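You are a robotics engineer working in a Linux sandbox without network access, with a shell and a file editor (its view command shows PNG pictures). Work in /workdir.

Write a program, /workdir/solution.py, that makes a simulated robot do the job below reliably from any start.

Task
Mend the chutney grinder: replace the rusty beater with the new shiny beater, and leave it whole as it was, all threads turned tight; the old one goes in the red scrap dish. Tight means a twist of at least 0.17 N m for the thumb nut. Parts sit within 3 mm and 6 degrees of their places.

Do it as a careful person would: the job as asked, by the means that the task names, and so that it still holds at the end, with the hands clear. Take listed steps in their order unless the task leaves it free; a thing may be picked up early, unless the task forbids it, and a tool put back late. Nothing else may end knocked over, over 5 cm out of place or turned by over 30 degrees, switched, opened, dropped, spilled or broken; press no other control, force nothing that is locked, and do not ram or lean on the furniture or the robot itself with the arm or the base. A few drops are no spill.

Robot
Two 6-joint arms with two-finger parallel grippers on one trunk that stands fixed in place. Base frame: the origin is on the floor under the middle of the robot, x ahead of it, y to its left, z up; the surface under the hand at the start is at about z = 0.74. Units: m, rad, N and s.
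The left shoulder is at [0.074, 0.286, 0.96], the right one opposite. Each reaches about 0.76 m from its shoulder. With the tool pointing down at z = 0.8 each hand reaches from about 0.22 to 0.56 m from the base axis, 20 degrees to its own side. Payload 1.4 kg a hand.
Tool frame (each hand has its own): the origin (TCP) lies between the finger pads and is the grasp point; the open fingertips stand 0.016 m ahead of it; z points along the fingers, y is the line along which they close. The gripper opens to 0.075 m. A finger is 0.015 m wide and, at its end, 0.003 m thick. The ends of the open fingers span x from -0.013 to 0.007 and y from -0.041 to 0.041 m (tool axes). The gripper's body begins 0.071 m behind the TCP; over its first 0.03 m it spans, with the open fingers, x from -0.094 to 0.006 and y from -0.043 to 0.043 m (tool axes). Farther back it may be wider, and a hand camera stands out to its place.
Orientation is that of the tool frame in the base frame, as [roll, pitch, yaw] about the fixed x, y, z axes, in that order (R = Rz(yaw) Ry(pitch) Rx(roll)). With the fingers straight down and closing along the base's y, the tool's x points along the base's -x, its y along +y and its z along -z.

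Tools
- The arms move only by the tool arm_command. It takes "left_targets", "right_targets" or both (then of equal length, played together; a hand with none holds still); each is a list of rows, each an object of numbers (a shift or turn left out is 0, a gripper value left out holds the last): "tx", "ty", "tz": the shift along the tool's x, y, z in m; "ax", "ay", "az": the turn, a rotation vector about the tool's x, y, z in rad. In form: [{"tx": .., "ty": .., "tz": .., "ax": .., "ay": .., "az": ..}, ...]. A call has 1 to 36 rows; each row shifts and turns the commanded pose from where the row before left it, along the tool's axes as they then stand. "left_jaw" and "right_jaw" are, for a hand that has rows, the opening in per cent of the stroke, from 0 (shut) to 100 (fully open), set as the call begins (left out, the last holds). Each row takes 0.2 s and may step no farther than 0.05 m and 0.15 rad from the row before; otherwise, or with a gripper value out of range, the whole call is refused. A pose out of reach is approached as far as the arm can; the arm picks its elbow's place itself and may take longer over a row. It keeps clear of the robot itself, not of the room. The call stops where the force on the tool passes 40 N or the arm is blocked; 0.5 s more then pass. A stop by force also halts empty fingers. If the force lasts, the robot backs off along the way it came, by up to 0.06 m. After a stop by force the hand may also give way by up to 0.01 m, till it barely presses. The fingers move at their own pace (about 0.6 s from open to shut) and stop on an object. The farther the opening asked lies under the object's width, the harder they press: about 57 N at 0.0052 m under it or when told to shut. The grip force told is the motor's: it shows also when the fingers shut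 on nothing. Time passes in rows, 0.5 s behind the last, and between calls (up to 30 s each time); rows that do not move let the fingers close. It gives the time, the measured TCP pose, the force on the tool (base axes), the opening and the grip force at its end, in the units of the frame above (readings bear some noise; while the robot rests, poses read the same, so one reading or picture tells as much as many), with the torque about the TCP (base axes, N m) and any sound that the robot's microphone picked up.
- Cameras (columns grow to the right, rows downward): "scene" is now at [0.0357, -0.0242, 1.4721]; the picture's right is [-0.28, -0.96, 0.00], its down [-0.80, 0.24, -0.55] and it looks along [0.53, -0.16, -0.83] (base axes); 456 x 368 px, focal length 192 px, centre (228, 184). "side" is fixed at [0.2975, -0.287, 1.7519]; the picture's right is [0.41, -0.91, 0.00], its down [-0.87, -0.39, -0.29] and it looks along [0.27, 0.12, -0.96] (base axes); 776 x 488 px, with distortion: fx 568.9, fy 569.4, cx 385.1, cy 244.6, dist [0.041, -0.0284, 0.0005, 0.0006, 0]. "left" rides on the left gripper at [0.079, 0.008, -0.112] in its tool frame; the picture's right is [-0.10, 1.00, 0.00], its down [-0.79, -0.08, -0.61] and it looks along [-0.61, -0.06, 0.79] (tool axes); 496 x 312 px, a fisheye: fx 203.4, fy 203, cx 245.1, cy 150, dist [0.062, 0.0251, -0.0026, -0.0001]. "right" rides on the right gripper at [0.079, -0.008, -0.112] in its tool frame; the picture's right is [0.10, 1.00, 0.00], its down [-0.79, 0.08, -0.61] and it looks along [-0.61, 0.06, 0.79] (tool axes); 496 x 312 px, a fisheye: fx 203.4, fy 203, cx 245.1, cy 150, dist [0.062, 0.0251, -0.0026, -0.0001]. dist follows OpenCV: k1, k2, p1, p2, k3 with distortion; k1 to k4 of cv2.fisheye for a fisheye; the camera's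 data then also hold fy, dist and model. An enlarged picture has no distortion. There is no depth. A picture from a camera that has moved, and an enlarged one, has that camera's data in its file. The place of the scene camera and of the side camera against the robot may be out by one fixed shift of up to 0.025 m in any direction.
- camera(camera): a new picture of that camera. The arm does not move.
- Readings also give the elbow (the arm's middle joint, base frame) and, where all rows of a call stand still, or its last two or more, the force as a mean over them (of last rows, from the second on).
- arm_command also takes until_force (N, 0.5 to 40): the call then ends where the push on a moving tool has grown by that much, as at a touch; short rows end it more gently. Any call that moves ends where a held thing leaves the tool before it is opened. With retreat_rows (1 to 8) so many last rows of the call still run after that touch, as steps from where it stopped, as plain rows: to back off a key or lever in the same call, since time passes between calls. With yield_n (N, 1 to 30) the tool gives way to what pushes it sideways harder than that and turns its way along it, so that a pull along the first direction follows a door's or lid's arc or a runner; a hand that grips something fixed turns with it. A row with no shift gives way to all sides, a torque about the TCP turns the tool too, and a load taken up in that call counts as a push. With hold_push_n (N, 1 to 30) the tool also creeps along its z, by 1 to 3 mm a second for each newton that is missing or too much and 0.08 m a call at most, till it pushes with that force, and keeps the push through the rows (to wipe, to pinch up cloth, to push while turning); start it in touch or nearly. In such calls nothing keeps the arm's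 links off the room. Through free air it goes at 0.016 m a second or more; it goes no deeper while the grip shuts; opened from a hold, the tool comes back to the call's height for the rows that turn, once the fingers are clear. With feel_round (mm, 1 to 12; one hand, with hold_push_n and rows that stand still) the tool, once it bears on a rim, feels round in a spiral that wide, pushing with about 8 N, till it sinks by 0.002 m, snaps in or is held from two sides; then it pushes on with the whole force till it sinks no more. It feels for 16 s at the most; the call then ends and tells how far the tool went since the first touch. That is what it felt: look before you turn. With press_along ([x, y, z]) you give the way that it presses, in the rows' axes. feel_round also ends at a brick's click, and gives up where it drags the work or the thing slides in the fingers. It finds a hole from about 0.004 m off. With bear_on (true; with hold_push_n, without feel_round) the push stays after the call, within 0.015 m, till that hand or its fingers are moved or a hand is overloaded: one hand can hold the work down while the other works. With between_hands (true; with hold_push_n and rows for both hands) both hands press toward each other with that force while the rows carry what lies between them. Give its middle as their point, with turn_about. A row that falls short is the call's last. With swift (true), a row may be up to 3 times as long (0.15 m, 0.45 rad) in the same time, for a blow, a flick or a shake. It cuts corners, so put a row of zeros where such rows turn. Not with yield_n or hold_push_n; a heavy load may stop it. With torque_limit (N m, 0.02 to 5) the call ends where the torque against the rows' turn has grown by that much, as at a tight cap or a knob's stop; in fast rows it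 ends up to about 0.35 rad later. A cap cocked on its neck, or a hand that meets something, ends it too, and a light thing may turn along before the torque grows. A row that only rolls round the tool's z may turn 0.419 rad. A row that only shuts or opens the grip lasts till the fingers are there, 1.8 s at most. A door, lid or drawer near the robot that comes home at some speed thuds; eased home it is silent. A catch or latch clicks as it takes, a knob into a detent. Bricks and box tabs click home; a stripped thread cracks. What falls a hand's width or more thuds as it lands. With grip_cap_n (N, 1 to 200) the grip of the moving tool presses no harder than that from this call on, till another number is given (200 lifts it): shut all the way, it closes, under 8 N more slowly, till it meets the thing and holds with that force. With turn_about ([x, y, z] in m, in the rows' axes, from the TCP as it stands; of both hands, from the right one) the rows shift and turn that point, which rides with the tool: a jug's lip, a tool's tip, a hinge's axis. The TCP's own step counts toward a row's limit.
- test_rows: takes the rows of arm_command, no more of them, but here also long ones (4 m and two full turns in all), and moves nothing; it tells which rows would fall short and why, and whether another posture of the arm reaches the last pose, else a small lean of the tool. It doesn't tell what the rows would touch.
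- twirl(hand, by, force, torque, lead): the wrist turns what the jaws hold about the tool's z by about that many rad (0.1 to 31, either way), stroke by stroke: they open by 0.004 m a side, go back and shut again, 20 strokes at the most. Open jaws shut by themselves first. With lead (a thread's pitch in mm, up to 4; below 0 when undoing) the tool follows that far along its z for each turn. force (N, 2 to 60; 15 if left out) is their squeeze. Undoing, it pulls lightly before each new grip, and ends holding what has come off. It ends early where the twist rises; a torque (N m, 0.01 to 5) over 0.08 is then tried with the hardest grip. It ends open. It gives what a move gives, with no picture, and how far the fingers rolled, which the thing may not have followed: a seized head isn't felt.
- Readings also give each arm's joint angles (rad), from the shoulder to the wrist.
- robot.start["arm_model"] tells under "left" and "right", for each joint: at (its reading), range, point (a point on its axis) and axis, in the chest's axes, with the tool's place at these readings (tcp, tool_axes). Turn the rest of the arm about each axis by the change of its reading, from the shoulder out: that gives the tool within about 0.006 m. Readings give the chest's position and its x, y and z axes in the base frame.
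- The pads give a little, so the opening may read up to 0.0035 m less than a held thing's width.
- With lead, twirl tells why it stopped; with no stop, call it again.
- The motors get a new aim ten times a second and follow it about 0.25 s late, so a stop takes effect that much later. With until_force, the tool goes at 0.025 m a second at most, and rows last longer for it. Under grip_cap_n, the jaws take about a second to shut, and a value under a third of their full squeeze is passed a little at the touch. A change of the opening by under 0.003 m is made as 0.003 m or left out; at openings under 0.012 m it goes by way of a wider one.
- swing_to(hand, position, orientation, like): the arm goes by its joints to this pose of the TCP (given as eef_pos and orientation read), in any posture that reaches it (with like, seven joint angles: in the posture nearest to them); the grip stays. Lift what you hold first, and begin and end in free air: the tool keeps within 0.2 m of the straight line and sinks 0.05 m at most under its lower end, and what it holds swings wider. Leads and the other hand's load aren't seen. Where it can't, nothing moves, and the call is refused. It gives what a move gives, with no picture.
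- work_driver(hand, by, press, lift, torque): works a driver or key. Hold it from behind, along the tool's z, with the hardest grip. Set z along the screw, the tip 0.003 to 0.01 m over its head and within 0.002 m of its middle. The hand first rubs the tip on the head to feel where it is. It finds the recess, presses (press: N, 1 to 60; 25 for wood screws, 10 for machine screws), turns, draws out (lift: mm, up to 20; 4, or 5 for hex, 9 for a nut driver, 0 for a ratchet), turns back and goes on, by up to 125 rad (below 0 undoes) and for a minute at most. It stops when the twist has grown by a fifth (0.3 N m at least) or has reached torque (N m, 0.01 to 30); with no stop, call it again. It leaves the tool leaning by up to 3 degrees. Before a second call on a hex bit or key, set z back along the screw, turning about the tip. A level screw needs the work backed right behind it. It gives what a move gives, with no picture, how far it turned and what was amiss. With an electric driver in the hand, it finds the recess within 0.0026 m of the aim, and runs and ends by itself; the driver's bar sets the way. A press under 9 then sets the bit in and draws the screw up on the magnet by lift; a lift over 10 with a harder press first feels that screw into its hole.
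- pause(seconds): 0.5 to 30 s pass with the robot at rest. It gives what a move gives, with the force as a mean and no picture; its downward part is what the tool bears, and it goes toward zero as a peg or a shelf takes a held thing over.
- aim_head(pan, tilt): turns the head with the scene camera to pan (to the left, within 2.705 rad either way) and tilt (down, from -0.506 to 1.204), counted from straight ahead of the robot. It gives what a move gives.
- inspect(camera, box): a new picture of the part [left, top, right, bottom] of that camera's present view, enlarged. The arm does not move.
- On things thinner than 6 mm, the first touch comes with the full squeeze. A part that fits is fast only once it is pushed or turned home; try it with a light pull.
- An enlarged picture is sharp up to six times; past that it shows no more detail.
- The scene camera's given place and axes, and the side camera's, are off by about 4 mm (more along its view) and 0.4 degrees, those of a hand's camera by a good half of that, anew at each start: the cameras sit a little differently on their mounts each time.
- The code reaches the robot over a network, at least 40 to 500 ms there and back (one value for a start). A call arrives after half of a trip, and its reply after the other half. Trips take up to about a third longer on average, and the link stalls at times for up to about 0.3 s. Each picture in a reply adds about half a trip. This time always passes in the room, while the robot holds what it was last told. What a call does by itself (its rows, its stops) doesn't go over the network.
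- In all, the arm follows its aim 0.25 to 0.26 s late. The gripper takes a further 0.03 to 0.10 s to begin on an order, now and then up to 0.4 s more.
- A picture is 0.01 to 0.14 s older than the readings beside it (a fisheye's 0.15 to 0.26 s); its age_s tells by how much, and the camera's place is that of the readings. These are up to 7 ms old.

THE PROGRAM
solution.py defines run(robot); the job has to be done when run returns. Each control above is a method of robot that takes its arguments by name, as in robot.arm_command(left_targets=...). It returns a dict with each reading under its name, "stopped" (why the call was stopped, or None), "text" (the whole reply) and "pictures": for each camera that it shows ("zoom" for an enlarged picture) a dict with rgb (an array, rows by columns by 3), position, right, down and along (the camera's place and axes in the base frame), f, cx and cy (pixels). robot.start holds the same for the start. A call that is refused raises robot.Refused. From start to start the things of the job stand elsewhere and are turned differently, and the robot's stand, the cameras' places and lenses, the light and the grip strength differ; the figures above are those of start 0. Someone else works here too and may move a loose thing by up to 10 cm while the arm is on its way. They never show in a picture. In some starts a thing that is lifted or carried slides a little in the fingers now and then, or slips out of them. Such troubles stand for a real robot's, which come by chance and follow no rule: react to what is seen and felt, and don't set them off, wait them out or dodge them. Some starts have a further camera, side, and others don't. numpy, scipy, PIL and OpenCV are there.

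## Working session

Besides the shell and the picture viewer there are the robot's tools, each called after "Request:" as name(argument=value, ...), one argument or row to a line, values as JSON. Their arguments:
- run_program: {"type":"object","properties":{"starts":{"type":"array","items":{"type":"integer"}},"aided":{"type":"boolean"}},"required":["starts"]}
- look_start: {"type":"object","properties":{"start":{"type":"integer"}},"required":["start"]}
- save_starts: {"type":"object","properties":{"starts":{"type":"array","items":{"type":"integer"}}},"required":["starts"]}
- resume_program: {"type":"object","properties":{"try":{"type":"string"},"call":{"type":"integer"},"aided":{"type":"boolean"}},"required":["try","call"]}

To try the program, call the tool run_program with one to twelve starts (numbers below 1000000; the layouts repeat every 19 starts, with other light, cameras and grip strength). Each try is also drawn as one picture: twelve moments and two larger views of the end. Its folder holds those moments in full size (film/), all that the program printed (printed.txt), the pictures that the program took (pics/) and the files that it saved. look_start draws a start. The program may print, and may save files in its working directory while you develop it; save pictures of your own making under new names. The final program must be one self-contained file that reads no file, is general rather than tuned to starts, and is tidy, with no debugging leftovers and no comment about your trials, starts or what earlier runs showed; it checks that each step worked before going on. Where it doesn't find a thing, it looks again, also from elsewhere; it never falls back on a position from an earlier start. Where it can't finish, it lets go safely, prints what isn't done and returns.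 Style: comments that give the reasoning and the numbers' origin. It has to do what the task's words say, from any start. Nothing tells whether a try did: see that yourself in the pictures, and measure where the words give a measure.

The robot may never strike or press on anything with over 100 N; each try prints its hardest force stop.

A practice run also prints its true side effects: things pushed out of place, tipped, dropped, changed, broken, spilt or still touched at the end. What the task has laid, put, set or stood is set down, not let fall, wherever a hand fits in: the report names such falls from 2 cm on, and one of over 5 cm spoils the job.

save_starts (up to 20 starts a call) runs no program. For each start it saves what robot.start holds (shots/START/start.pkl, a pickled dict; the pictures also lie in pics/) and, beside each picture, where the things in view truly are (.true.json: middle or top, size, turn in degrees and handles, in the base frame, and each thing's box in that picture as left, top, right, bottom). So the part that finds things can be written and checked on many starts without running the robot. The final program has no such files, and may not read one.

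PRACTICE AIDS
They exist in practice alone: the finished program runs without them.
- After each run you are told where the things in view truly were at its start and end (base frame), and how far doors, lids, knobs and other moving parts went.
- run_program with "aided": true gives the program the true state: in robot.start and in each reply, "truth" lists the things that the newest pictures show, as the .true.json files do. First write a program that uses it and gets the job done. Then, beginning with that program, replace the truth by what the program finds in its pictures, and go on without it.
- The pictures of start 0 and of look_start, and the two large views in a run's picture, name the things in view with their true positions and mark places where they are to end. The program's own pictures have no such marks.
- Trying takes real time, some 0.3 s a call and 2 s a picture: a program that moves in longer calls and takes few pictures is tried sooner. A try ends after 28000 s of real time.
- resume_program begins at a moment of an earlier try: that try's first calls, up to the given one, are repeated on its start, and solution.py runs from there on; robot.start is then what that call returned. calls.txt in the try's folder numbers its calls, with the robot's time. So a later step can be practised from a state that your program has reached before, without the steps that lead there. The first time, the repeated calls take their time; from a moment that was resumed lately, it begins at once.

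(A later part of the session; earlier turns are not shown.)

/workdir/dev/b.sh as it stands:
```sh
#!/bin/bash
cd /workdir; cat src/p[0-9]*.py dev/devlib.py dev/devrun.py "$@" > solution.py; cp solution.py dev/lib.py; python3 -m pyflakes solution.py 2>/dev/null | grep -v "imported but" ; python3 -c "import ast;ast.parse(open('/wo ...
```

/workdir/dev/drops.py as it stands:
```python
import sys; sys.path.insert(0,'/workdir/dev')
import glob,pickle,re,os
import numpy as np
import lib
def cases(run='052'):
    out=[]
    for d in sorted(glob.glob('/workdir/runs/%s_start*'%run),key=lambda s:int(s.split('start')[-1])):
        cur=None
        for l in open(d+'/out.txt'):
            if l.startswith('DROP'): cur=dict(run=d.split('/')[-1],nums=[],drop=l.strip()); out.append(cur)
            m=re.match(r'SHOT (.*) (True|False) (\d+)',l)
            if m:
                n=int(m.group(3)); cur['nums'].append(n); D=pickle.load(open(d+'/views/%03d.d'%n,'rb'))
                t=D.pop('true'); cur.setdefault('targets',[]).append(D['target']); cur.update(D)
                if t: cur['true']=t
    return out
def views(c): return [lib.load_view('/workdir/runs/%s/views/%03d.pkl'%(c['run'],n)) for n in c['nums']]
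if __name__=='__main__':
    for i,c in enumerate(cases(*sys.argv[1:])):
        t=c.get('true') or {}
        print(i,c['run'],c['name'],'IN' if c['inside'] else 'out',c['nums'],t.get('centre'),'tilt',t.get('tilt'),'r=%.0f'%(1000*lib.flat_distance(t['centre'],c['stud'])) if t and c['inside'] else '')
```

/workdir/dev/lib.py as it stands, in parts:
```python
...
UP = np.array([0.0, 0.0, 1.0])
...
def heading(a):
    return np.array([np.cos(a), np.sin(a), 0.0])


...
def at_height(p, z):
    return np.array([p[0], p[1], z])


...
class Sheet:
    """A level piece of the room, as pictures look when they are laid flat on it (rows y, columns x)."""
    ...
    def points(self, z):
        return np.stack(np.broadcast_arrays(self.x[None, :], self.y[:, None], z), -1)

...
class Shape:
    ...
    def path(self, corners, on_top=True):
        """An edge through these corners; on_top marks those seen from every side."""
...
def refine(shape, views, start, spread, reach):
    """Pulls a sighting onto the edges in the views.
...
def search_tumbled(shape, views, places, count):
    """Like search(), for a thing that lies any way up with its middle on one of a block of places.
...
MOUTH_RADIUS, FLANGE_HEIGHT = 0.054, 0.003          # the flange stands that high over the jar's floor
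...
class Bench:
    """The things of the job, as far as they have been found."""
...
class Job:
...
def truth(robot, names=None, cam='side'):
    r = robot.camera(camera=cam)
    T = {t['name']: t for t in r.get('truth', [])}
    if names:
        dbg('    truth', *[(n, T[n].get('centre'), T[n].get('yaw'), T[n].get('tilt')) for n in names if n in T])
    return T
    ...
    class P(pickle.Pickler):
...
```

```bash
cd /workdir && cat dev/tum.py; cat src/p5_shapes.py
```

```text
import os
os.environ['OMP_NUM_THREADS']=os.environ['OPENBLAS_NUM_THREADS']='1'
import sys; sys.path.insert(0,'/workdir/dev')
from drops import *
from lib import *
from copy import deepcopy
import time
cv2.setNumThreads(1)
ANY={'thumb nut':deepcopy(NUT).ring(0.008,0.0002).ring(0.005,-0.0002),'collar':deepcopy(COLLAR).ring(0.005,-0.0002),'rusty beater':deepcopy(BEATER).ring(0.009,0.0002).ring(0.005,-0.0002)}
H={'thumb nut':0.018,'collar':0.010,'rusty beater':0.018}
def tumbles(shape, apart):
    turns=[]
    for tilt in np.linspace(0,np.pi,int(np.pi/apart)+1):
        n=int(2*np.pi*np.sin(tilt)/apart)+1
        turns+=[turn(tilt*heading(2*np.pi*i/n))@rot_z(yaw) for i in range(n) for yaw in shape.yaws[::3]]
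    return turns
def search_tumbled(shape, views, middle, around, within, heights, count, k=1.0):
    step=k*shape.spacing
    half=int(1.6*np.linalg.norm(shape.points-middle,axis=1).max()/step)
    sheet=Sheet(around-within-half*step,around+within+half*step,step)
    centres=np.concatenate([Sheet(around-within,around+within,1.5*step).points(z).reshape(-1,3) for z in heights])
    def flat(view,points):
        ray=points-view.p
        return (view.p+ray*((around[2]-view.p[2])/ray[:,2:]))[:,:2]
    fields=[sheet.edges([view],around[2]) for view in views]
    cells=[np.clip(np.rint((flat(view,centres)-(sheet.x[0],sheet.y[0]))/step).astype(int),0,(len(sheet.x)-1,len(sheet.y)-1)) for view in views]
    cells=[c@(1,len(sheet.x)) for c in cells]
    found=[]
    for R in tumbles(shape,0.26):
        score=0
        for view,field,cell in zip(views,fields,cells):
            points,tangents=shape.seen_from((view.p-around)@R+middle)
            points=around+(points-middle)@R.T
            at=flat(view,points); along=(flat(view,points+1e-5*tangents@R.T)-at)@[1,1j]
            pattern=np.zeros((2*half+1,2*half+1),np.complex64)
            np.add.at(pattern,tuple(np.clip(np.rint((at-around[:2])/step).astype(int)+half,0,2*half).T[::-1]),-(along/np.abs(along))**2*np.minimum(np.abs(along)/1e-5,1))
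            score=score+sum(cv2.filter2D(np.ascontiguousarray(part(field)),-1,np.ascontiguousarray(part(pattern)),borderType=cv2.BORDER_CONSTANT) for part in (np.real,np.imag)).ravel()[cell]
        found.append((score.max(),centres[score.argmax()],R))
    found.sort(key=lambda f:-f[0])
    return [Sighting(c-R@middle,R) for _,c,R in found[:count]]
def one(a):
    i,use=a; c=cases()[i]; V=views(c); V=[V[j] for j in use]; shape=ANY[c['name']]; middle=H[c['name']]/2*UP; t0=time.process_time()
    big='beater' in c['name']
    if c['inside']: around=c['stud']+0.012*UP; within=0.028 if big and 0 else 0.042; hs=c['stud'][2]+np.arange(0.001,0.03 if big else 0.022,0.002)
    else:
        around=c['targets'][-1].copy(); within=0.05; hs=0.744+np.arange(0.004,0.022,0.002)
    G=search_tumbled(shape,V,middle,around,within,hs,20,1.3 if big else 1.0); t1=time.process_time()
    S=[refine(shape,V,g,[0.003]*3+[0.15]*3,3*shape.spacing) for g in G]; k=int(np.argmax([s.evidence for s in S]))
    s=strongest([S[k],refine(shape,V,S[k],[0.003]*3+[0.15]*3,1.5*shape.spacing)])
    tj=[v.truth.get('chutney jar') for v in V]; tj=[t for t in tj if t]
    off=at_height(np.array(tj[0]['centre'])-0.023*heading(np.radians(tj[0]['yaw']))-c['stud'],0) if tj else 0
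    d=s.p+s.R@middle+off-c['true']['centre']
    ok=np.linalg.norm(d)<0.007 and min(abs(np.degrees(s.tilt)-c['true']['tilt']),abs(180-np.degrees(s.tilt)-c['true']['tilt']) if c['name']=='collar' else 99)<15
    return (i,s.p,s.R,'%d %s %s %s d=%s tilt %.0f/%d fit %.2f rank %d cpu %.0f+%.0f'%(i,'ok ' if ok else 'BAD',c['name'][-6:],'IN' if c['inside'] else 'out',(d*1000).round(0),np.degrees(s.tilt),c['true']['tilt'],s.fit,k,t1-t0,time.process_time()-t1))
if __name__=='__main__':
    from multiprocessing import Pool
    ids=[int(a) for a in sys.argv[2:]] or [i for i,c in enumerate(cases()) if not (c['inside'] and flat_distance(c['true']['centre'],c['stud'])<0.008 and c['true']['tilt']<5)]
    use=[int(a) for a in sys.argv[1].split(',')]
    with Pool(os.cpu_count()) as P: R=P.map(one,[(i,use) for i in ids],1)
    for r in R: print(r[3])
    pickle.dump({r[0]:r[1:3] for r in R},open('/tmp/tum.pkl','wb'))
# ---------------------------------------------------------------- the things' shapes
# All sizes are in metres and were measured from enlarged pictures taken all round each thing.

def oblong(x0, x1, half_width, z):
    """Three sides of a rectangle, open toward x0."""
    return [(x0, half_width, z), (x1, half_width, z), (x1, -half_width, z), (x0, -half_width, z)]


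def rounded_square(half_x, half_y, radius, z):
    corners = [np.array([sx * (half_x - radius), sy * (half_y - radius), z]) + radius * heading(i * np.pi / 2 + a)
               for i, (sx, sy) in enumerate(((1, 1), (-1, 1), (-1, -1), (1, -1))) for a in np.linspace(0, np.pi / 2, 7)]
    return corners + corners[:1]


def add_nut(shape, z):
    return shape.ring(0.010, z + 0.018).ring(0.0118, z + 0.016).ring(0.0118, z + 0.0045, False).cylinder(
        0.0118, z + 0.0045, z + 0.016)


def add_bush(shape, radius, z, height):
    """The collar and the beater's hub: a tube with an 8.7 mm bore and chamfered edges."""
    top = z + height
    shape.ring(radius, top - 0.0008).ring(0.00435, top - 0.0012).ring(0.005, top + 0.0002)
    return shape.cylinder(radius, z, top - 0.0008)


def add_blades(shape):
    """Two flat bars, 68 x 8 x 3 mm; the low one lies along x."""
    for quarter in range(4):
        z, spin = (0.0035, 0.0085)[quarter % 2], rot_z(quarter * np.pi / 2)
        shape.path(oblong(0.009, 0.0338, 0.0038, z + 0.0008) @ spin.T)
        shape.path(oblong(0.009, 0.0338, 0.0038, z - 0.0010) @ spin.T, False)
    shape.block((-0.034, -0.0039, 0.002), (0.034, 0.0039, 0.0044))
    return shape.block((-0.0039, -0.034, 0.007), (0.0039, 0.034, 0.0094))


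def add_underside(shape, radius):
    """The rim and the bore's chamfer at a part's foot."""
    return shape.ring(radius, 0.0002, False).ring(0.005, -0.0002, False)


def add_stud(shape, bare_from, tip):
    return shape.ring(0.003, tip).ring(0.004, tip - 0.0013).cylinder(0.004, bare_from, tip - 0.0013)


def add_lid(shape, z):
    """The clear lid shows by its rim, the inside of its dark gasket, the tab (along x) and the fin."""
    shape.ring(0.0622, z + 0.0084).ring(0.0506, z + 0.0056)
    shape.path(oblong(0.062, 0.096, 0.015, z + 0.009))
    for y in (0.007, -0.007):
        shape.path([(-0.018, y, z + 0.034), (0.018, y, z + 0.034)], False)
    return shape


def add_jar(shape, z):
    """The rim, the loop of the handle (along x), the foot and the body."""
    shape.ring(0.0575, z + RIM)
    for y in (0.0105, -0.0105):
        shape.path([(0.062, y, z + 0.1065), (0.108, y, z + 0.1065), (0.114, y, z + 0.101)])
        shape.path([(0.114, y, z + 0.101), (0.102, y, z + 0.052), (0.094, y, z + 0.043), (0.068, y, z + 0.04)], False)
    return shape.ring(0.0695, z + 0.004, False).cylinder(0.0695, z + 0.002, z + 0.008).cylinder(0.055, z + 0.06, z + 0.104)


RIM, LID_SEAT, STUD_FOOT = 0.109, 0.104, 0.048      # heights in the jar: rim, lid's foot, flange under the beater
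MOUTH_RADIUS, FLANGE_HEIGHT = 0.054, 0.003          # the flange stands that high over the jar's floor
STUD_HEIGHT, BEATER_HEIGHT, COLLAR_HEIGHT, NUT_HEIGHT = 0.0385, 0.018, 0.010, 0.018
FLOOR = 0.004                           # of the tray and of the dish, over the table

NUT = add_underside(add_nut(Shape(0.001), 0), 0.008)
COLLAR = add_underside(add_bush(Shape(0.001), 0.010, 0, COLLAR_HEIGHT), 0.010)
COLLAR_ON_STUD = add_stud(add_bush(Shape(0.001), 0.010, 0, COLLAR_HEIGHT), COLLAR_HEIGHT, STUD_HEIGHT - BEATER_HEIGHT)
BEATER = add_underside(add_blades(add_bush(Shape(0.0013, 36, np.pi), 0.009, 0, BEATER_HEIGHT)), 0.009)
BEATER_ON_STUD = add_stud(add_blades(add_bush(Shape(0.0013, 36, np.pi), 0.009, 0, BEATER_HEIGHT)),
                          BEATER_HEIGHT, STUD_HEIGHT)
STUD = add_stud(Shape(0.0008), 0, STUD_HEIGHT).ring(0.010, 0).cylinder(0.010, -0.005, 0)
LID = add_lid(Shape(0.003, 90), 0).ring(0.0546, 0.0044)
LID_ON_JAR = add_jar(add_lid(Shape(0.003, 90), 0), -LID_SEAT)
CLOSED_JAR = add_jar(add_lid(Shape(0.003, 90), LID_SEAT), 0)
OPEN_JAR = add_jar(Shape(0.003, 90), 0)
for edge in (0.00675, -0.00675):        # without the lid's tab over it, the flat of the handle's top shows too
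    OPEN_JAR.path([(0.064, edge, 0.1065), (0.104, edge, 0.1065)])
TRAY = Shape(0.006, 45, np.pi).path(rounded_square(0.125, 0.1175, 0.02, 0.011))
DISH = Shape(0.003, 18, np.pi / 2).path(rounded_square(0.0525, 0.0525, 0.013, 0.022))
```

```bash
cd /workdir && dev/b.sh >/dev/null 2>&1; cat > dev/tum3.py <<'EOF'
import os
os.environ['OMP_NUM_THREADS']=os.environ['OPENBLAS_NUM_THREADS']='1'
import sys; sys.path.insert(0,'/workdir/dev')
from drops import *
from lib import *
import time
cv2.setNumThreads(1)
def one(i):
    c=cases()[i]; V=views(c); B=Bench()
    part={'thumb nut':B.nut,'collar':B.collar,'rusty beater':B.old}[c['name']]; shape=part.loose_shape
    stud=c['stud']
    around=stud-FLANGE_HEIGHT*UP if c['inside'] else at_height(c['targets'][-1],0.744)
    for v in V: v.mouth=at_height(around,0.851) if c['inside'] else None
    tj=[v.truth.get('chutney jar') for v in V]; tj=[t for t in tj if t]
    off=at_height(np.array(tj[0]['centre'])-0.023*heading(np.radians(tj[0]['yaw']))-c['stud'],0) if tj else 0
    T=np.array(c['true']['centre'])-off
    sheet=Sheet(around-0.06,around+0.06,0.002)
    places=np.array([sheet.points(around[2]+rise) for rise in np.arange(0.005,0.052,0.002)])
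    G=search_tumbled(shape,V,places,count=400)
    out=['%d %s true rel %s tilt %d'%(i,c['name'],((T-around)*1000).round(0),c['true']['tilt'])]
    for k,g in enumerate(G):
        m=g.p+g.R[:,2]*part.height/2
        near=np.linalg.norm(m-T)<0.007
        if k<6 or near:
            s=refine(shape,V,g,[0.003]*3+[0.15]*3,3*shape.spacing)
            out.append('   %3d %s rel %s tilt %.0f -> tilt %.0f fit %.2f ev %.0f'%(k,'*' if near else ' ',((m-around)*1000).round(0),np.degrees(g.tilt),np.degrees(s.tilt),s.fit,s.evidence))
    return '\n'.join(out)
if __name__=='__main__':
    from multiprocessing import Pool
    with Pool(2) as P:
        for r in P.imap(one,[int(a) for a in sys.argv[1:]]): print(r,flush=True)
EOF
time python3 dev/tum3.py 9 18 26 30 35
```

```text
9 collar true rel [33. -4.  4.] tilt 0
     0   rel [24. 26. 11.] tilt 60 -> tilt 56 fit 0.38 ev 53
     1   rel [40. 28.  7.] tilt 75 -> tilt 65 fit 0.32 ev 18
     2   rel [26. 28.  7.] tilt 60 -> tilt 56 fit 0.38 ev 55
     3   rel [ 8. 20.  5.] tilt 60 -> tilt 59 fit 0.37 ev 45
     4   rel [36. 30.  9.] tilt 105 -> tilt 117 fit 0.33 ev 21
     5   rel [20. 12.  5.] tilt 60 -> tilt 62 fit 0.32 ev 17
    62 * rel [34.  2.  5.] tilt 135 -> tilt 144 fit 0.39 ev 53
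    65 * rel [32. -2.  5.] tilt 30 -> tilt 39 fit 0.35 ev 30
    78 * rel [30. -2.  9.] tilt 60 -> tilt 51 fit 0.37 ev 42
    82 * rel [26. -2.  5.] tilt 60 -> tilt 64 fit 0.27 ev -16
   390 * rel [34. -8.  9.] tilt 60 -> tilt 56 fit 0.27 ev -15
18 collar true rel [-36.   6.  10.] tilt 90
     0   rel [38. 26.  9.] tilt 75 -> tilt 69 fit 0.34 ev 28
     1   rel [40. 28.  5.] tilt 75 -> tilt 68 fit 0.33 ev 22
     2   rel [44. 22.  5.] tilt 75 -> tilt 75 fit 0.32 ev 15
     3   rel [36. 10.  5.] tilt 60 -> tilt 59 fit 0.38 ev 52
     4   rel [34. 10.  9.] tilt 60 -> tilt 58 fit 0.40 ev 64
     5   rel [30. 18.  9.] tilt 60 -> tilt 62 fit 0.40 ev 67
26 thumb nut true rel [29. 11.  8.] tilt 180
     0   rel [ 0.  0. 21.] tilt 0 -> tilt 10 fit 0.42 ev 97
     1   rel [-2.  0. 25.] tilt 0 -> tilt 5 fit 0.42 ev 102
     2 * rel [32. 12.  5.] tilt 30 -> tilt 29 fit 0.35 ev 40
     3   rel [-26.  -2.   7.] tilt 120 -> tilt 133 fit 0.26 ev -35
     4   rel [-4. 28. 17.] tilt 105 -> tilt 113 fit 0.33 ev 34
     5   rel [-30.  -6.  11.] tilt 90 -> tilt 99 fit 0.33 ev 35
30 collar true rel [ -3. -18.   9.] tilt 90
     0   rel [42. 24.  9.] tilt 75 -> tilt 78 fit 0.40 ev 63
     1   rel [44. 24.  5.] tilt 75 -> tilt 74 fit 0.38 ev 53
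     2 * rel [ -6. -16.  13.] tilt 150 -> tilt 157 fit 0.36 ev 37
     3 * rel [ -2. -22.  15.] tilt 30 -> tilt 30 fit 0.30 ev 1
     4   rel [ -6. -18.  23.] tilt 75 -> tilt 77 fit 0.41 ev 70
     5 * rel [ -2. -20.   5.] tilt 30 -> tilt 19 fit 0.36 ev 37
35 thumb nut true rel [  5. -30.   8.] tilt 180
     0   rel [-4. -2. 27.] tilt 0 -> tilt 6 fit 0.43 ev 106
     1   rel [ 0. -2. 19.] tilt 0 -> tilt 7 fit 0.38 ev 66
     2   rel [-2. -2. 23.] tilt 0 -> tilt 6 fit 0.42 ev 101
     3   rel [-4. -2. 31.] tilt 165 -> tilt 160 fit 0.32 ev 18
     4   rel [ 2.  0. 27.] tilt 45 -> tilt 42 fit 0.37 ev 57
     5   rel [-4. -2. 37.] tilt 165 -> tilt 162 fit 0.34 ev 34
     9 * rel [  4. -32.   7.] tilt 30 -> tilt 30 fit 0.43 ev 84
    14 * rel [  2. -32.  13.] tilt 165 -> tilt 163 fit 0.40 ev 70
    19 * rel [  2. -28.   9.] tilt 45 -> tilt 33 fit 0.36 ev 43
real	0m10.490s
user	0m16.345s
sys	0m0.278s
```

```bash
cd /workdir && python3 dev/drops.py; cat dev/e30.py; cat src/p8_job.py | sed -n 1,330p
```

```text
0 052_start0 thumb nut IN [36, 37, 38, 39] [0.451, -0.081, 0.799] tilt 149 r=36
1 052_start0 collar out [41, 42, 43, 44] [0.456, -0.332, 0.749] tilt 0 
2 052_start0 rusty beater IN [46, 47, 48, 49] [0.409, -0.069, 0.797] tilt 166 r=20
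3 052_start1 thumb nut IN [36, 37, 38, 39] [0.416, -0.095, 0.834] tilt 0 r=4
4 052_start1 thumb nut IN [41, 42, 43, 44] [0.401, -0.119, 0.795] tilt 180 r=29
5 052_start1 collar out [46, 47, 48, 49] [0.451, -0.304, 0.749] tilt 0 
6 052_start1 rusty beater IN [52, 53, 54, 55] [0.398, -0.079, 0.801] tilt 143 r=19
7 052_start2 thumb nut out [38, 39, 40, 41] [0.433, -0.253, 0.753] tilt 0 
8 052_start2 collar IN [43, 44, 45, 46] [0.464, -0.083, 0.813] tilt 0 r=5
9 052_start2 collar IN [48, 49, 50, 51] [0.497, -0.086, 0.791] tilt 0 r=36
10 052_start2 rusty beater IN [53, 54, 55, 56] [0.465, -0.083, 0.799] tilt 0 r=4
11 052_start3 thumb nut IN [40, 41, 42, 43] [0.443, -0.11, 0.802] tilt 168 r=40
12 052_start3 collar out [45, 46, 47, 48] [0.453, -0.24, 0.749] tilt 0 
13 052_start3 rusty beater IN [50, 51, 52, 53] [0.411, -0.126, 0.815] tilt 107 r=41
14 052_start4 thumb nut IN [38, 39, 40, 41] [0.387, -0.062, 0.802] tilt 161 r=36
15 052_start4 collar out [43, 44, 45, 46] [0.357, -0.239, 0.749] tilt 0 
16 052_start4 rusty beater IN [48, 49, 50, 51] [0.427, -0.094, 0.797] tilt 167 r=17
17 052_start5 thumb nut out [36, 37, 38, 39] [0.333, -0.26, 0.753] tilt 0 
18 052_start5 collar IN [41, 42, 43, 44] [0.38, -0.072, 0.796] tilt 90 r=39
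19 052_start5 rusty beater IN [46, 47, 48, 49] [0.43, -0.076, 0.799] tilt 11 r=19
20 052_start6 thumb nut out [36, 37, 38, 39] [0.371, -0.341, 0.764] tilt 180 
21 052_start6 collar IN [41, 42, 43, 44] [0.386, -0.086, 0.791] tilt 0 r=28
22 052_start6 rusty beater IN [46, 47, 48, 49] [0.418, -0.083, 0.799] tilt 0 r=4
23 052_start7 thumb nut IN [36, 37, 38, 39] [0.447, -0.096, 0.795] tilt 180 r=33
24 052_start7 collar out [41, 42, 43, 44] [0.374, -0.261, 0.749] tilt 180 
25 052_start7 rusty beater IN [46, 47, 48, 49] [0.416, -0.109, 0.809] tilt 48 r=24
26 052_start8 thumb nut IN [36, 37, 38, 39] [0.447, -0.082, 0.795] tilt 180 r=33
27 052_start8 collar out [41, 42, 43, 44] [0.466, -0.29, 0.754] tilt 90 
28 052_start8 rusty beater IN [46, 47, 48, 49] [0.418, -0.093, 0.799] tilt 0 r=5
29 052_start9 thumb nut out [36, 37, 38, 39] [0.358, -0.268, 0.753] tilt 0 
30 052_start9 collar IN [41, 42, 43, 44] [0.416, -0.111, 0.796] tilt 90 r=26
31 052_start9 rusty beater IN [46, 47, 48, 49] [0.4, -0.097, 0.798] tilt 157 r=20
32 052_start10 thumb nut out [36, 37, 38, 39] [0.356, -0.233, 0.753] tilt 0 
33 052_start10 collar IN [41, 42, 43, 44] [0.401, -0.058, 0.796] tilt 90 r=30
34 052_start10 rusty beater IN [46, 47, 48, 49] [0.413, -0.077, 0.799] tilt 11 r=7
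35 052_start11 thumb nut IN [38, 39, 40, 41] [0.417, -0.118, 0.795] tilt 180 r=31
36 052_start11 collar out [43, 44, 45, 46] [0.39, -0.264, 0.749] tilt 180 
37 052_start11 rusty beater IN [48, 49, 50, 51] [0.419, -0.106, 0.815] tilt 62 r=19

def run(robot):
    import traceback
    rng = np.random.default_rng(int(abs(sum(robot.start['left_eef_pos']) * 1e6 + robot.start['right_eef_pos'][0] * 1e4)) + 1)
    job = Job(robot); hand, bench = job.right, job.bench
    steps = job.steps()
    def drop(part, inside):
        if inside:
            off = rng.uniform(0, 0.018) * heading(rng.uniform(0, 6.28)); up = rng.uniform(0.01, 0.05)
            hand.move(*hand.above(hand.p + off, hand.R, up), rest=1)
            target, radius = bench.stud.at.p + 0.008 * UP, 0.052
        else:
            plan = job.on_tray(); up = rng.uniform(0.05, 0.13)
            hand.travel(*hand.above(plan.p + rng.uniform(-0.03, 0.03, 3) * [1, 1, 0] + [0.02, 0.02, 0], plan.R, up))
            off = np.zeros(3); target, radius = at_height(hand.p, 0.755), 0.07
        dbg('DROP', part.name, inside, off, up, hand.p)
        hand.held = None
        side = 0.012 * heading(rng.uniform(0, 6.28)) * (not inside)
        hand.move(*hand.above(hand.p + 3 * side, hand.R, 0.02), step=0.014, jaw=part.width + 0.016, rest=2)
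        dbg('   heard', hand.heard)
        hand.rise(0.03)
        part.put(target, np.eye(3)); part.in_jar = inside
        for k, bearing in enumerate((0.0, -1.2, 1.2, -0.6)):
            if hand.overlook(target, radius, bearing):
                v = hand.look(target, radius)
                t = v.truth.get(NAMES.get(part.name, part.name))
                dbg('SHOT', part.name, inside, v.num, t and (t.get('centre'), t.get('yaw'), t.get('tilt')), bench.stud.at.p, v.p)
                pickle.dump(dict(name=part.name, inside=inside, target=target, radius=radius, stud=bench.stud.at.p.copy(), true=t), open('views/%03d.d' % v.num, 'wb'))
                if t and not inside and k == 0 and 'centre' in t and flat_distance(t['centre'], target) > 0.03:
                    target = at_height(np.array(t['centre']) + rng.uniform(-0.02, 0.02, 3), 0.755); part.at.p = target
    try:
        for i in (0, 2, 3, 4):
            job.attempt(steps[i][1])
        first = rng.random() < 0.6
        for k, (part, inside) in enumerate(((bench.nut, first), (bench.collar, not first), (bench.old, True))):
            job.take_out(part)
            drop(part, inside)
            save_state(job, 20 + k)
            dbg('STATE', 20 + k, hand.reply['t'])
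            if inside:
                part.in_jar = True
                t = TRUTH.get(NAMES.get(part.name, part.name))
                if t and 'centre' in t and flat_distance(t['centre'], bench.stud.at.p) < 0.012 and t['tilt'] < 15 and k < 2:
                    job.bench.jar.at and job.take_out(part); drop(part, True)
                part.at = None; part.in_jar = False
    except Exception:
        dbg('ERROR', traceback.format_exc())
    print('end')
# ---------------------------------------------------------------- the job

WORK_YAW = np.radians(133)      # at work, the jar's handle points to the left arm
HANDLE_WIDTH = 0.021
PITCH, NUT_TURNS = 0.00125, 6   # the stud is M8, with 7.5 mm of thread in the nut
LEANS = (0.2, 0.0, 0.35, 0.5, 0.6, 0.7, 0.75, 0.8, 0.85, 0.9, 0.95)


def handle_yaw(yaw):
    """Counted so that the handle swings round by the robot's side, where nothing stands."""
    return wrap(yaw + 1.9) - 1.9


class Job:
    """The jar is light and loose, so the left hand holds its handle while the right one does the work."""

    def __init__(self, robot):
        self.bench = Bench()
        self.left, self.right = (Hand(robot, hand, self.bench) for hand in ("left", "right"))
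        self.home = None        # where the jar stood
        self.views = []         # the right hand's pictures of the whole bench
        self.undone = 0.0       # turns by which the nut stands off its seat
        self.slips = 0

    def steps(self):
        bench = self.bench
        return [("look round", self.look_round),
                ("lay the shiny beater ready", self.lay_new_beater_ready),
                ("bring the jar between the hands", self.bring_jar),
                ("hold the jar", self.hold_jar),
                ("take off the lid", lambda: self.put_on_tray(bench.lid)),
                ("take off the thumb nut", lambda: self.put_on_tray(bench.nut)),
                ("take off the collar", lambda: self.put_on_tray(bench.collar)),
                ("put the rusty beater in the scrap dish", self.scrap_old_beater),
                ("fit the shiny beater", self.fit_new_beater),
                ("fit the collar", self.fit_collar),
                ("screw on the thumb nut", self.screw_on_nut),
                ("tighten the thumb nut", self.tighten_nut),
                ("shut the lid", self.shut_lid),
                ("put the jar back", self.put_jar_back)]

    def attempt(self, step):
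        """Does a step; where a part slips out of the fingers, recovers it and begins the step again."""
        while self.slips < 10:
            try:
                return step()
            except Slipped as slip:
                dbg("NOTE", slip)  # DEV
                self.slips += 1
                (self.recover_lid if slip.part is self.bench.lid else self.recover)(slip.part)
        raise Failed("the parts keep slipping out of the fingers")

    def recover_lid(self, lid):
        hand, stud, below = self.right, self.bench.stud, lid.at
        hand.grip(lid.width + 0.016)
        hand.rise(0.04)
        lid.lost = True
        if flat_distance(below.p, stud.at.p) < 0.07:
            lid.put(stud.at.p + self.seat(lid) * UP, below.R, in_jar=True)
            if hand.view(lid, 0.01):
                return
            lid.put(below.p, below.R)
        hand.find(lid)

    def recover(self, part):
        """Finds a fallen part. Unless it is back on the stud or stands upright, moves it to the tray,
        turning it up by as much as the hand can lean; one that is upside down takes two such moves."""
        hand, bench, stirred = self.right, self.bench, False
        for _ in range(10):
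            hand.grip(part.width + 0.016)
            hand.rise(0.04)
            hand.find_tumbled(part)
            if not part.tumbled:
                break
            stirred |= bench.in_bowl(part.middle)
            plan = hand.plan_tumbled_grasp(part)
            log_plan(hand, part, plan)  # DEV
            if plan is None:
                raise Failed(f"the {part.name} has fallen where the fingers can't get at it")
            hand.travel(*hand.above(plan.p, plan.R, 0.04), plan.detail[1] + TIGHT)
            with suppress(Slipped):
                if hand.close_on(part, plan, plan.detail[1] + TIGHT):
                    hand.rise(0.03, step=0.007)
                    hand.set_down(self.on_tray, bench.tray)
        else:
            raise Failed(f"the {part.name} can't be stood up again")
        if stirred and bench.new.in_jar:        # the fall and the fingers have turned the blades out of line
            again = [self.fit_new_beater]
            if bench.collar.in_jar:
                again = [lambda: self.put_on_tray(bench.collar), self.fit_new_beater, self.fit_collar]
            for step in again:
                self.attempt(step)

    def let_go_safely(self):
        """After a failure: sets down what the right hand holds, frees the jar and takes both hands away."""
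        hand = self.right

        def empty_hand():       # a part that can't be set down stays in the fingers rather than fall
            if hand.held and not hand.held.in_jar:
                return hand.set_down(self.on_tray, self.bench.tray)
            hand.held = None
            hand.grip(min(hand.width + 0.016, 0.075))
            hand.rise(0.05)

        for move in (empty_hand, hand.park, self.release_jar):
            try:
                move()
            except (Failed, hand.robot.Refused) as trouble:
                print("While letting go:", trouble)

    # ------------------------------------------------------------ getting ready

    def look_round(self):
        """Where a round of pictures doesn't show enough, the next is taken from higher up, looking farther out."""
        for hand in (self.right, self.left):
            hand.swing(hand.parked, down(0.0))
        for farther in (0.0, 0.15):
            with suppress(Failed):
                return self.take_stock(farther)
        self.take_stock(0.3)

    def take_stock(self, farther):
        """Fits both arms' errors and finds the jar, the tray and the dish."""
        bench, views = self.bench, {}
        for hand in (self.left, self.right):
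            views[hand] = hand.survey(farther)
            agreeing = hand.errors.fit(views[hand])
            dbg("calibration", hand.hand, agreeing, np.degrees(hand.errors.x[:6]).round(2), hand.errors.x[6:].round(4))  # DEV
            hand.aim_here()
            hand.swing(hand.parked, down(0.0))
            if agreeing < 500:
                raise Failed(f"the {hand.hand} hand's pictures don't show enough to place it by")
        # The arms' frames are out by some millimetres in height, and the trunk leans by about a degree.
        # The tray's wide rim tells what is level and how high the table is; the left hand, which
        # hardly sees the tray, takes its height from the jar.
        tray = self.spot(bench.tray, views[self.right], 0.03)
        for hand, foot in ((self.right, tray.p), (self.left, self.spot(bench.jar, views[self.left], 0.03).p)):
            hand.errors.level(foot, tray.R[:, 2])
            hand.aim_here()
            for view in views[hand]:
                hand.errors.place(view)
        self.views = views[self.right]
        for thing in (bench.jar, bench.tray, bench.dish):
            thing.at = self.spot(thing, self.views, 0.002)
            thing.at.p[2] = TABLE_Z
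        bench.limit = bench.tray.at.p[1] - 0.12

    def spot(self, thing, views, tilt):
        """Finds a large thing anywhere on the bench, from the survey's pictures."""
        sightings = locate(thing, views, np.array([0.55, -0.15, TABLE_Z]), 0.25, [0.005] * 3 + [tilt, tilt, 0.1])
        log_sighting(self.right, thing, None, sightings)  # DEV
        if sightings[0].fit < SURE:
            raise Failed(f"the {thing.name} is nowhere to be seen")
        return sightings[0]

    def on_tray(self):
        """Plans to set the held part at its own place on the tray, else near to that, else on the bare bench."""
        bench, part, tray = self.bench, self.right.held, self.bench.tray.at.p
        places = {bench.lid: (0, -0.04, 0), bench.nut: (-0.085, 0.07, 0), bench.collar: (-0.04, 0.07, 0)}
        own = tray + places.get(part, (0.04, 0.06, 0))
        near = [own + (x, y, 0) for x, y in product(np.arange(-6, 7) * 0.015, repeat=2)]
        beyond = [tray + (x, y, 0) for x, y in product(np.arange(11) * 0.03, repeat=2)]
        return (self.on_one_of([p for p in near if bench.lies_in(bench.tray, p, 0.018 + min(part.radius, 0.05))], own)
                or self.on_one_of([p for p in beyond if bench.level(p) == TABLE_Z], own))

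    def on_one_of(self, spots, wished):
        hand, part, plans = self.right, self.right.held, []
        for p in spots:
            p = at_height(p, self.bench.level(p))
            if all(room_between(p + part.outline, other.placed_posts()) > 0.012 for other in self.bench.lying_besides(part)):
                for roll in np.arange(-3, 4) * 0.3:
                    cost, yaw = 6 * flat_distance(p, wished) + 0.1 * abs(roll), hand.azimuth(p) + roll
                    if part.tumbled:
                        ways = [hand.laying(p, down(yaw, lean)) for lean in np.arange(-8, 9) * 0.15]
                        plans += [way._replace(cost=way.cost + 0.3 * cost) for way in ways]
                    else:       # the upright part is turned so that the hand stands at this yaw
                        plans.append(Plan(cost, *hand.pose_for(p, rot_z(yaw - yaw_of(hand.hold.R.T))), None))
        return hand.best_of(plans, part.width + 0.016)

    def pick_anyhow(self, part):
        hand = self.right
        if part.in_jar:
            self.take_out(part)
        elif hand.grasp(part, lambda: hand.plan_grasp(part, LEANS)):
            hand.rise(0.02, step=0.007)
        else:
            raise Failed(f"the {part.name} lies out of reach")

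    def put_on_tray(self, part):
        self.pick_anyhow(part)
        self.right.set_down(self.on_tray, self.bench.tray)

    def lay_new_beater_ready(self):
        """It lies so far off that the hand must lean to reach it; from the tray it can be taken upright."""
        hand, bench, new = self.right, self.bench, self.bench.new
        if new.at is None:
            sheet = Sheet((0.4, bench.limit), (0.85, 0.2), 0.002)
            guesses = [guess for guess in search(BEATER, self.views, sheet, TABLE_Z, count=200)
                       if bench.level(guess.p) == TABLE_Z and room_between(guess.p[None], bench.posts()) > 0.025]
            log_sighting(hand, new, None, guesses[:4])  # DEV
            new.at = guesses[0] if guesses else bench.dish.at       # only where the search begins
            hand.find(new)
        self.put_on_tray(new)

    def come_over_fin(self, grip):
        """Goes to just over the lid's fin, as this hand's own camera shows it. False if the grip can't reach it."""
        hand, jar = grip.hand, self.bench.jar
        (self.left if hand is self.right else self.right).park()
        for _ in range(3):
            before = jar.at
            if grip.margin(before.p, before.yaw) < 0:
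                break
            hand.travel(*hand.above(*grip.pose(before.p, before.yaw), 0.045), 0.04)
            if not hand.sight(jar, 0.03):
                hand.find(jar)
            elif flat_distance(jar.at.p, before.p) < 0.02 and abs(wrap(jar.at.yaw - before.yaw)) < 0.15:
                return True
        return False

    def slide_jar(self, goal, goal_yaw):
        jar, goal, goal_yaw = self.bench.jar, at_height(goal, 0), handle_yaw(goal_yaw)
        for _ in range(10):
            start, yaw = at_height(jar.at.p, 0), handle_yaw(jar.at.yaw)
            if flat_distance(start, goal) < 0.015 and abs(yaw - goal_yaw) < 0.12:
                return
            grip, end, end_yaw = plan_slide((self.right, self.left), (start, yaw), (goal, goal_yaw))
            dbg("jar move", grip.hand.hand, False, grip.flip, grip.lean, start, yaw, "->", end, end_yaw)  # DEV
            if self.come_over_fin(grip):
                self.slide_once(grip, end, end_yaw)
        raise Failed("the jar doesn't slide to where it should")

    def slide_once(self, grip, end, end_yaw):
        """Takes the fin and slides the jar toward that place and turn, as far as the joints allow."""
        hand, jar = grip.hand, self.bench.jar
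        start, yaw = at_height(jar.at.p, 0), handle_yaw(jar.at.yaw)
        n = int(max(abs(end_yaw - yaw) / 0.08, flat_distance(start, end) / 0.008)) + 2
        way = [(start + (end - start) * share, yaw + (end_yaw - yaw) * share) for share in np.arange(n + 1) / n]
        way = list(takewhile(lambda station: grip.margin(*station) > 0, way))
        if len(way) < 3:
            return
        poses = [grip.pose(*station) for station in way]
        hand.move(*hand.above(*poses[0], 0.025))
        if hand.move(*poses[0], step=0.008, rest=1):
            hand.settle(0.001, tries=3)
            if abs(hand.grip(0) - self.bench.lid.width) < 0.003:
                self.home = self.home or jar.at
                # Taking most of the jar's weight lets it slide without tipping; lifting it would pull the lid off.
                hand.follow([(p + 0.002 * UP, R) for p, R in poses] + poses[-1:], rest=1)
                hand.settle(0.0015, tries=2, upright=False)
                p, R = hand.pose()
                jar.at = Sighting(at_height(way[-1][0] + p - poses[-1][0], TABLE_Z), rot_z(yaw_of(R) - grip.flip))
        hand.grip(0.04)
        hand.rise(0.045)
        if not hand.sight(jar, 0.03):
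            hand.find(jar)

    @property
    def work_place(self):
        """The tray lies at the bench's front edge, and the jar's foot must stay on the bench."""
        tray = self.bench.tray.at.p
        return np.array([max(0.41, tray[0] - 0.045), max(-0.09, tray[1] + 0.22), 0])

    def bring_jar(self):
        self.slide_jar(self.work_place, WORK_YAW)

    def hold_jar(self):
        """The left hand takes the handle almost level, which leaves the room over the jar free."""
        hand, bench, jar = self.left, self.bench, self.bench.jar
        for _ in range(4):
            self.right.park()
            if not (hand.overlook(jar.at.p + LID_SEAT * UP, 0.07) and hand.sight(jar, 0.03)):
                hand.find(jar)
            if flat_distance(jar.at.p, self.work_place) > 0.03 or abs(wrap(jar.at.yaw - WORK_YAW)) > 0.2:
                self.bring_jar()
                continue
            p, R = at_height(jar.at.p + 0.11 * heading(jar.at.yaw), 0.82), down(jar.at.yaw + np.pi, 1.2)
            hand.travel(p + 0.065 * UP, R, 0.05)
            if hand.move(p, R, step=0.01, rest=1):
                hand.settle(0.0015, tries=3)
                if abs(hand.grip(0) - HANDLE_WIDTH) < 0.003:
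                    outline = (p + np.r_[body_points(hand.width), finger_points(hand.width)] @ R.T - jar.at.p) @ jar.at.R
                    bench.holder = Thing("left hand", None, [(x, y, 0.004, z) for x, y, z in outline])
                    bench.holder.at = jar.at
                    return self.look_into_jar()
                hand.grip(0.05)
            hand.rise(0.065)
        raise Failed("the left hand gets no hold of the jar's handle")

    def hover_over_jar(self):
        """From here the right hand's camera has the held jar's rim and handle in full view."""
        jar = self.bench.jar.at
        p, R = grasp_pose(jar.p + (LID_SEAT + self.bench.lid.grip) * UP, jar.yaw + np.pi, 0)
        self.right.travel(*self.right.above(p, R, 0.04), 0.03)

    def look_into_jar(self):
        """The two arms' frames differ by up to 2 cm, so the right hand places the held jar for itself."""
        hand, bench, jar = self.right, self.bench, self.bench.jar
        self.hover_over_jar()
        if not hand.sight(jar, 0.03):
            hand.find(jar)
        bench.holder.at, bench.stud.at = jar.at, Sighting(jar.at.p + STUD_FOOT * UP, np.eye(3))
        jar.reshape(OPEN_JAR, OPEN_JAR_POSTS)       # from here on the lid counts as a part by itself
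        for part in (bench.lid, bench.nut, bench.collar, bench.old):
            part.put(bench.stud.at.p + self.seat(part) * UP, rot_z(jar.at.yaw), in_jar=True)

    def look_at_handle(self):
        """Working the nut turns and shifts the held jar a little; the beater and the lid line up with its handle."""
        hand, jar = self.right, self.bench.jar.at
        middle = jar.p + LID_SEAT * UP + 0.03 * heading(jar.yaw)
        starts = [Sighting(jar.p, rot_z(jar.yaw + off)) for off in np.arange(-6, 7) * 0.035]
        self.hover_over_jar()
        for bearing in (0.6, 0.0, -0.6):
            view = hand.look(middle, 0.1)
            found = strongest(refine(OPEN_JAR, [view], start, [0.004] * 5 + [0.1], 0.006) for start in starts)
            log_sighting(hand, self.bench.jar, view, [found])  # DEV
            if found.fit > SURE:
                jar.p, jar.R = found.p + RIM * (found.R[:, 2] - UP), rot_z(found.yaw)       # upright under its rim
                return self.bench.centre_jar_on(jar.p)
            hand.overlook(middle, 0.08, bearing)

    def release_jar(self):
        if self.bench.holder:
            self.bench.holder = None
            self.left.grip(0.05)
            self.left.rise(0.07, step=0.012)
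            self.left.park()

    # ------------------------------------------------------------ taking apart

    def seat(self, part):
```

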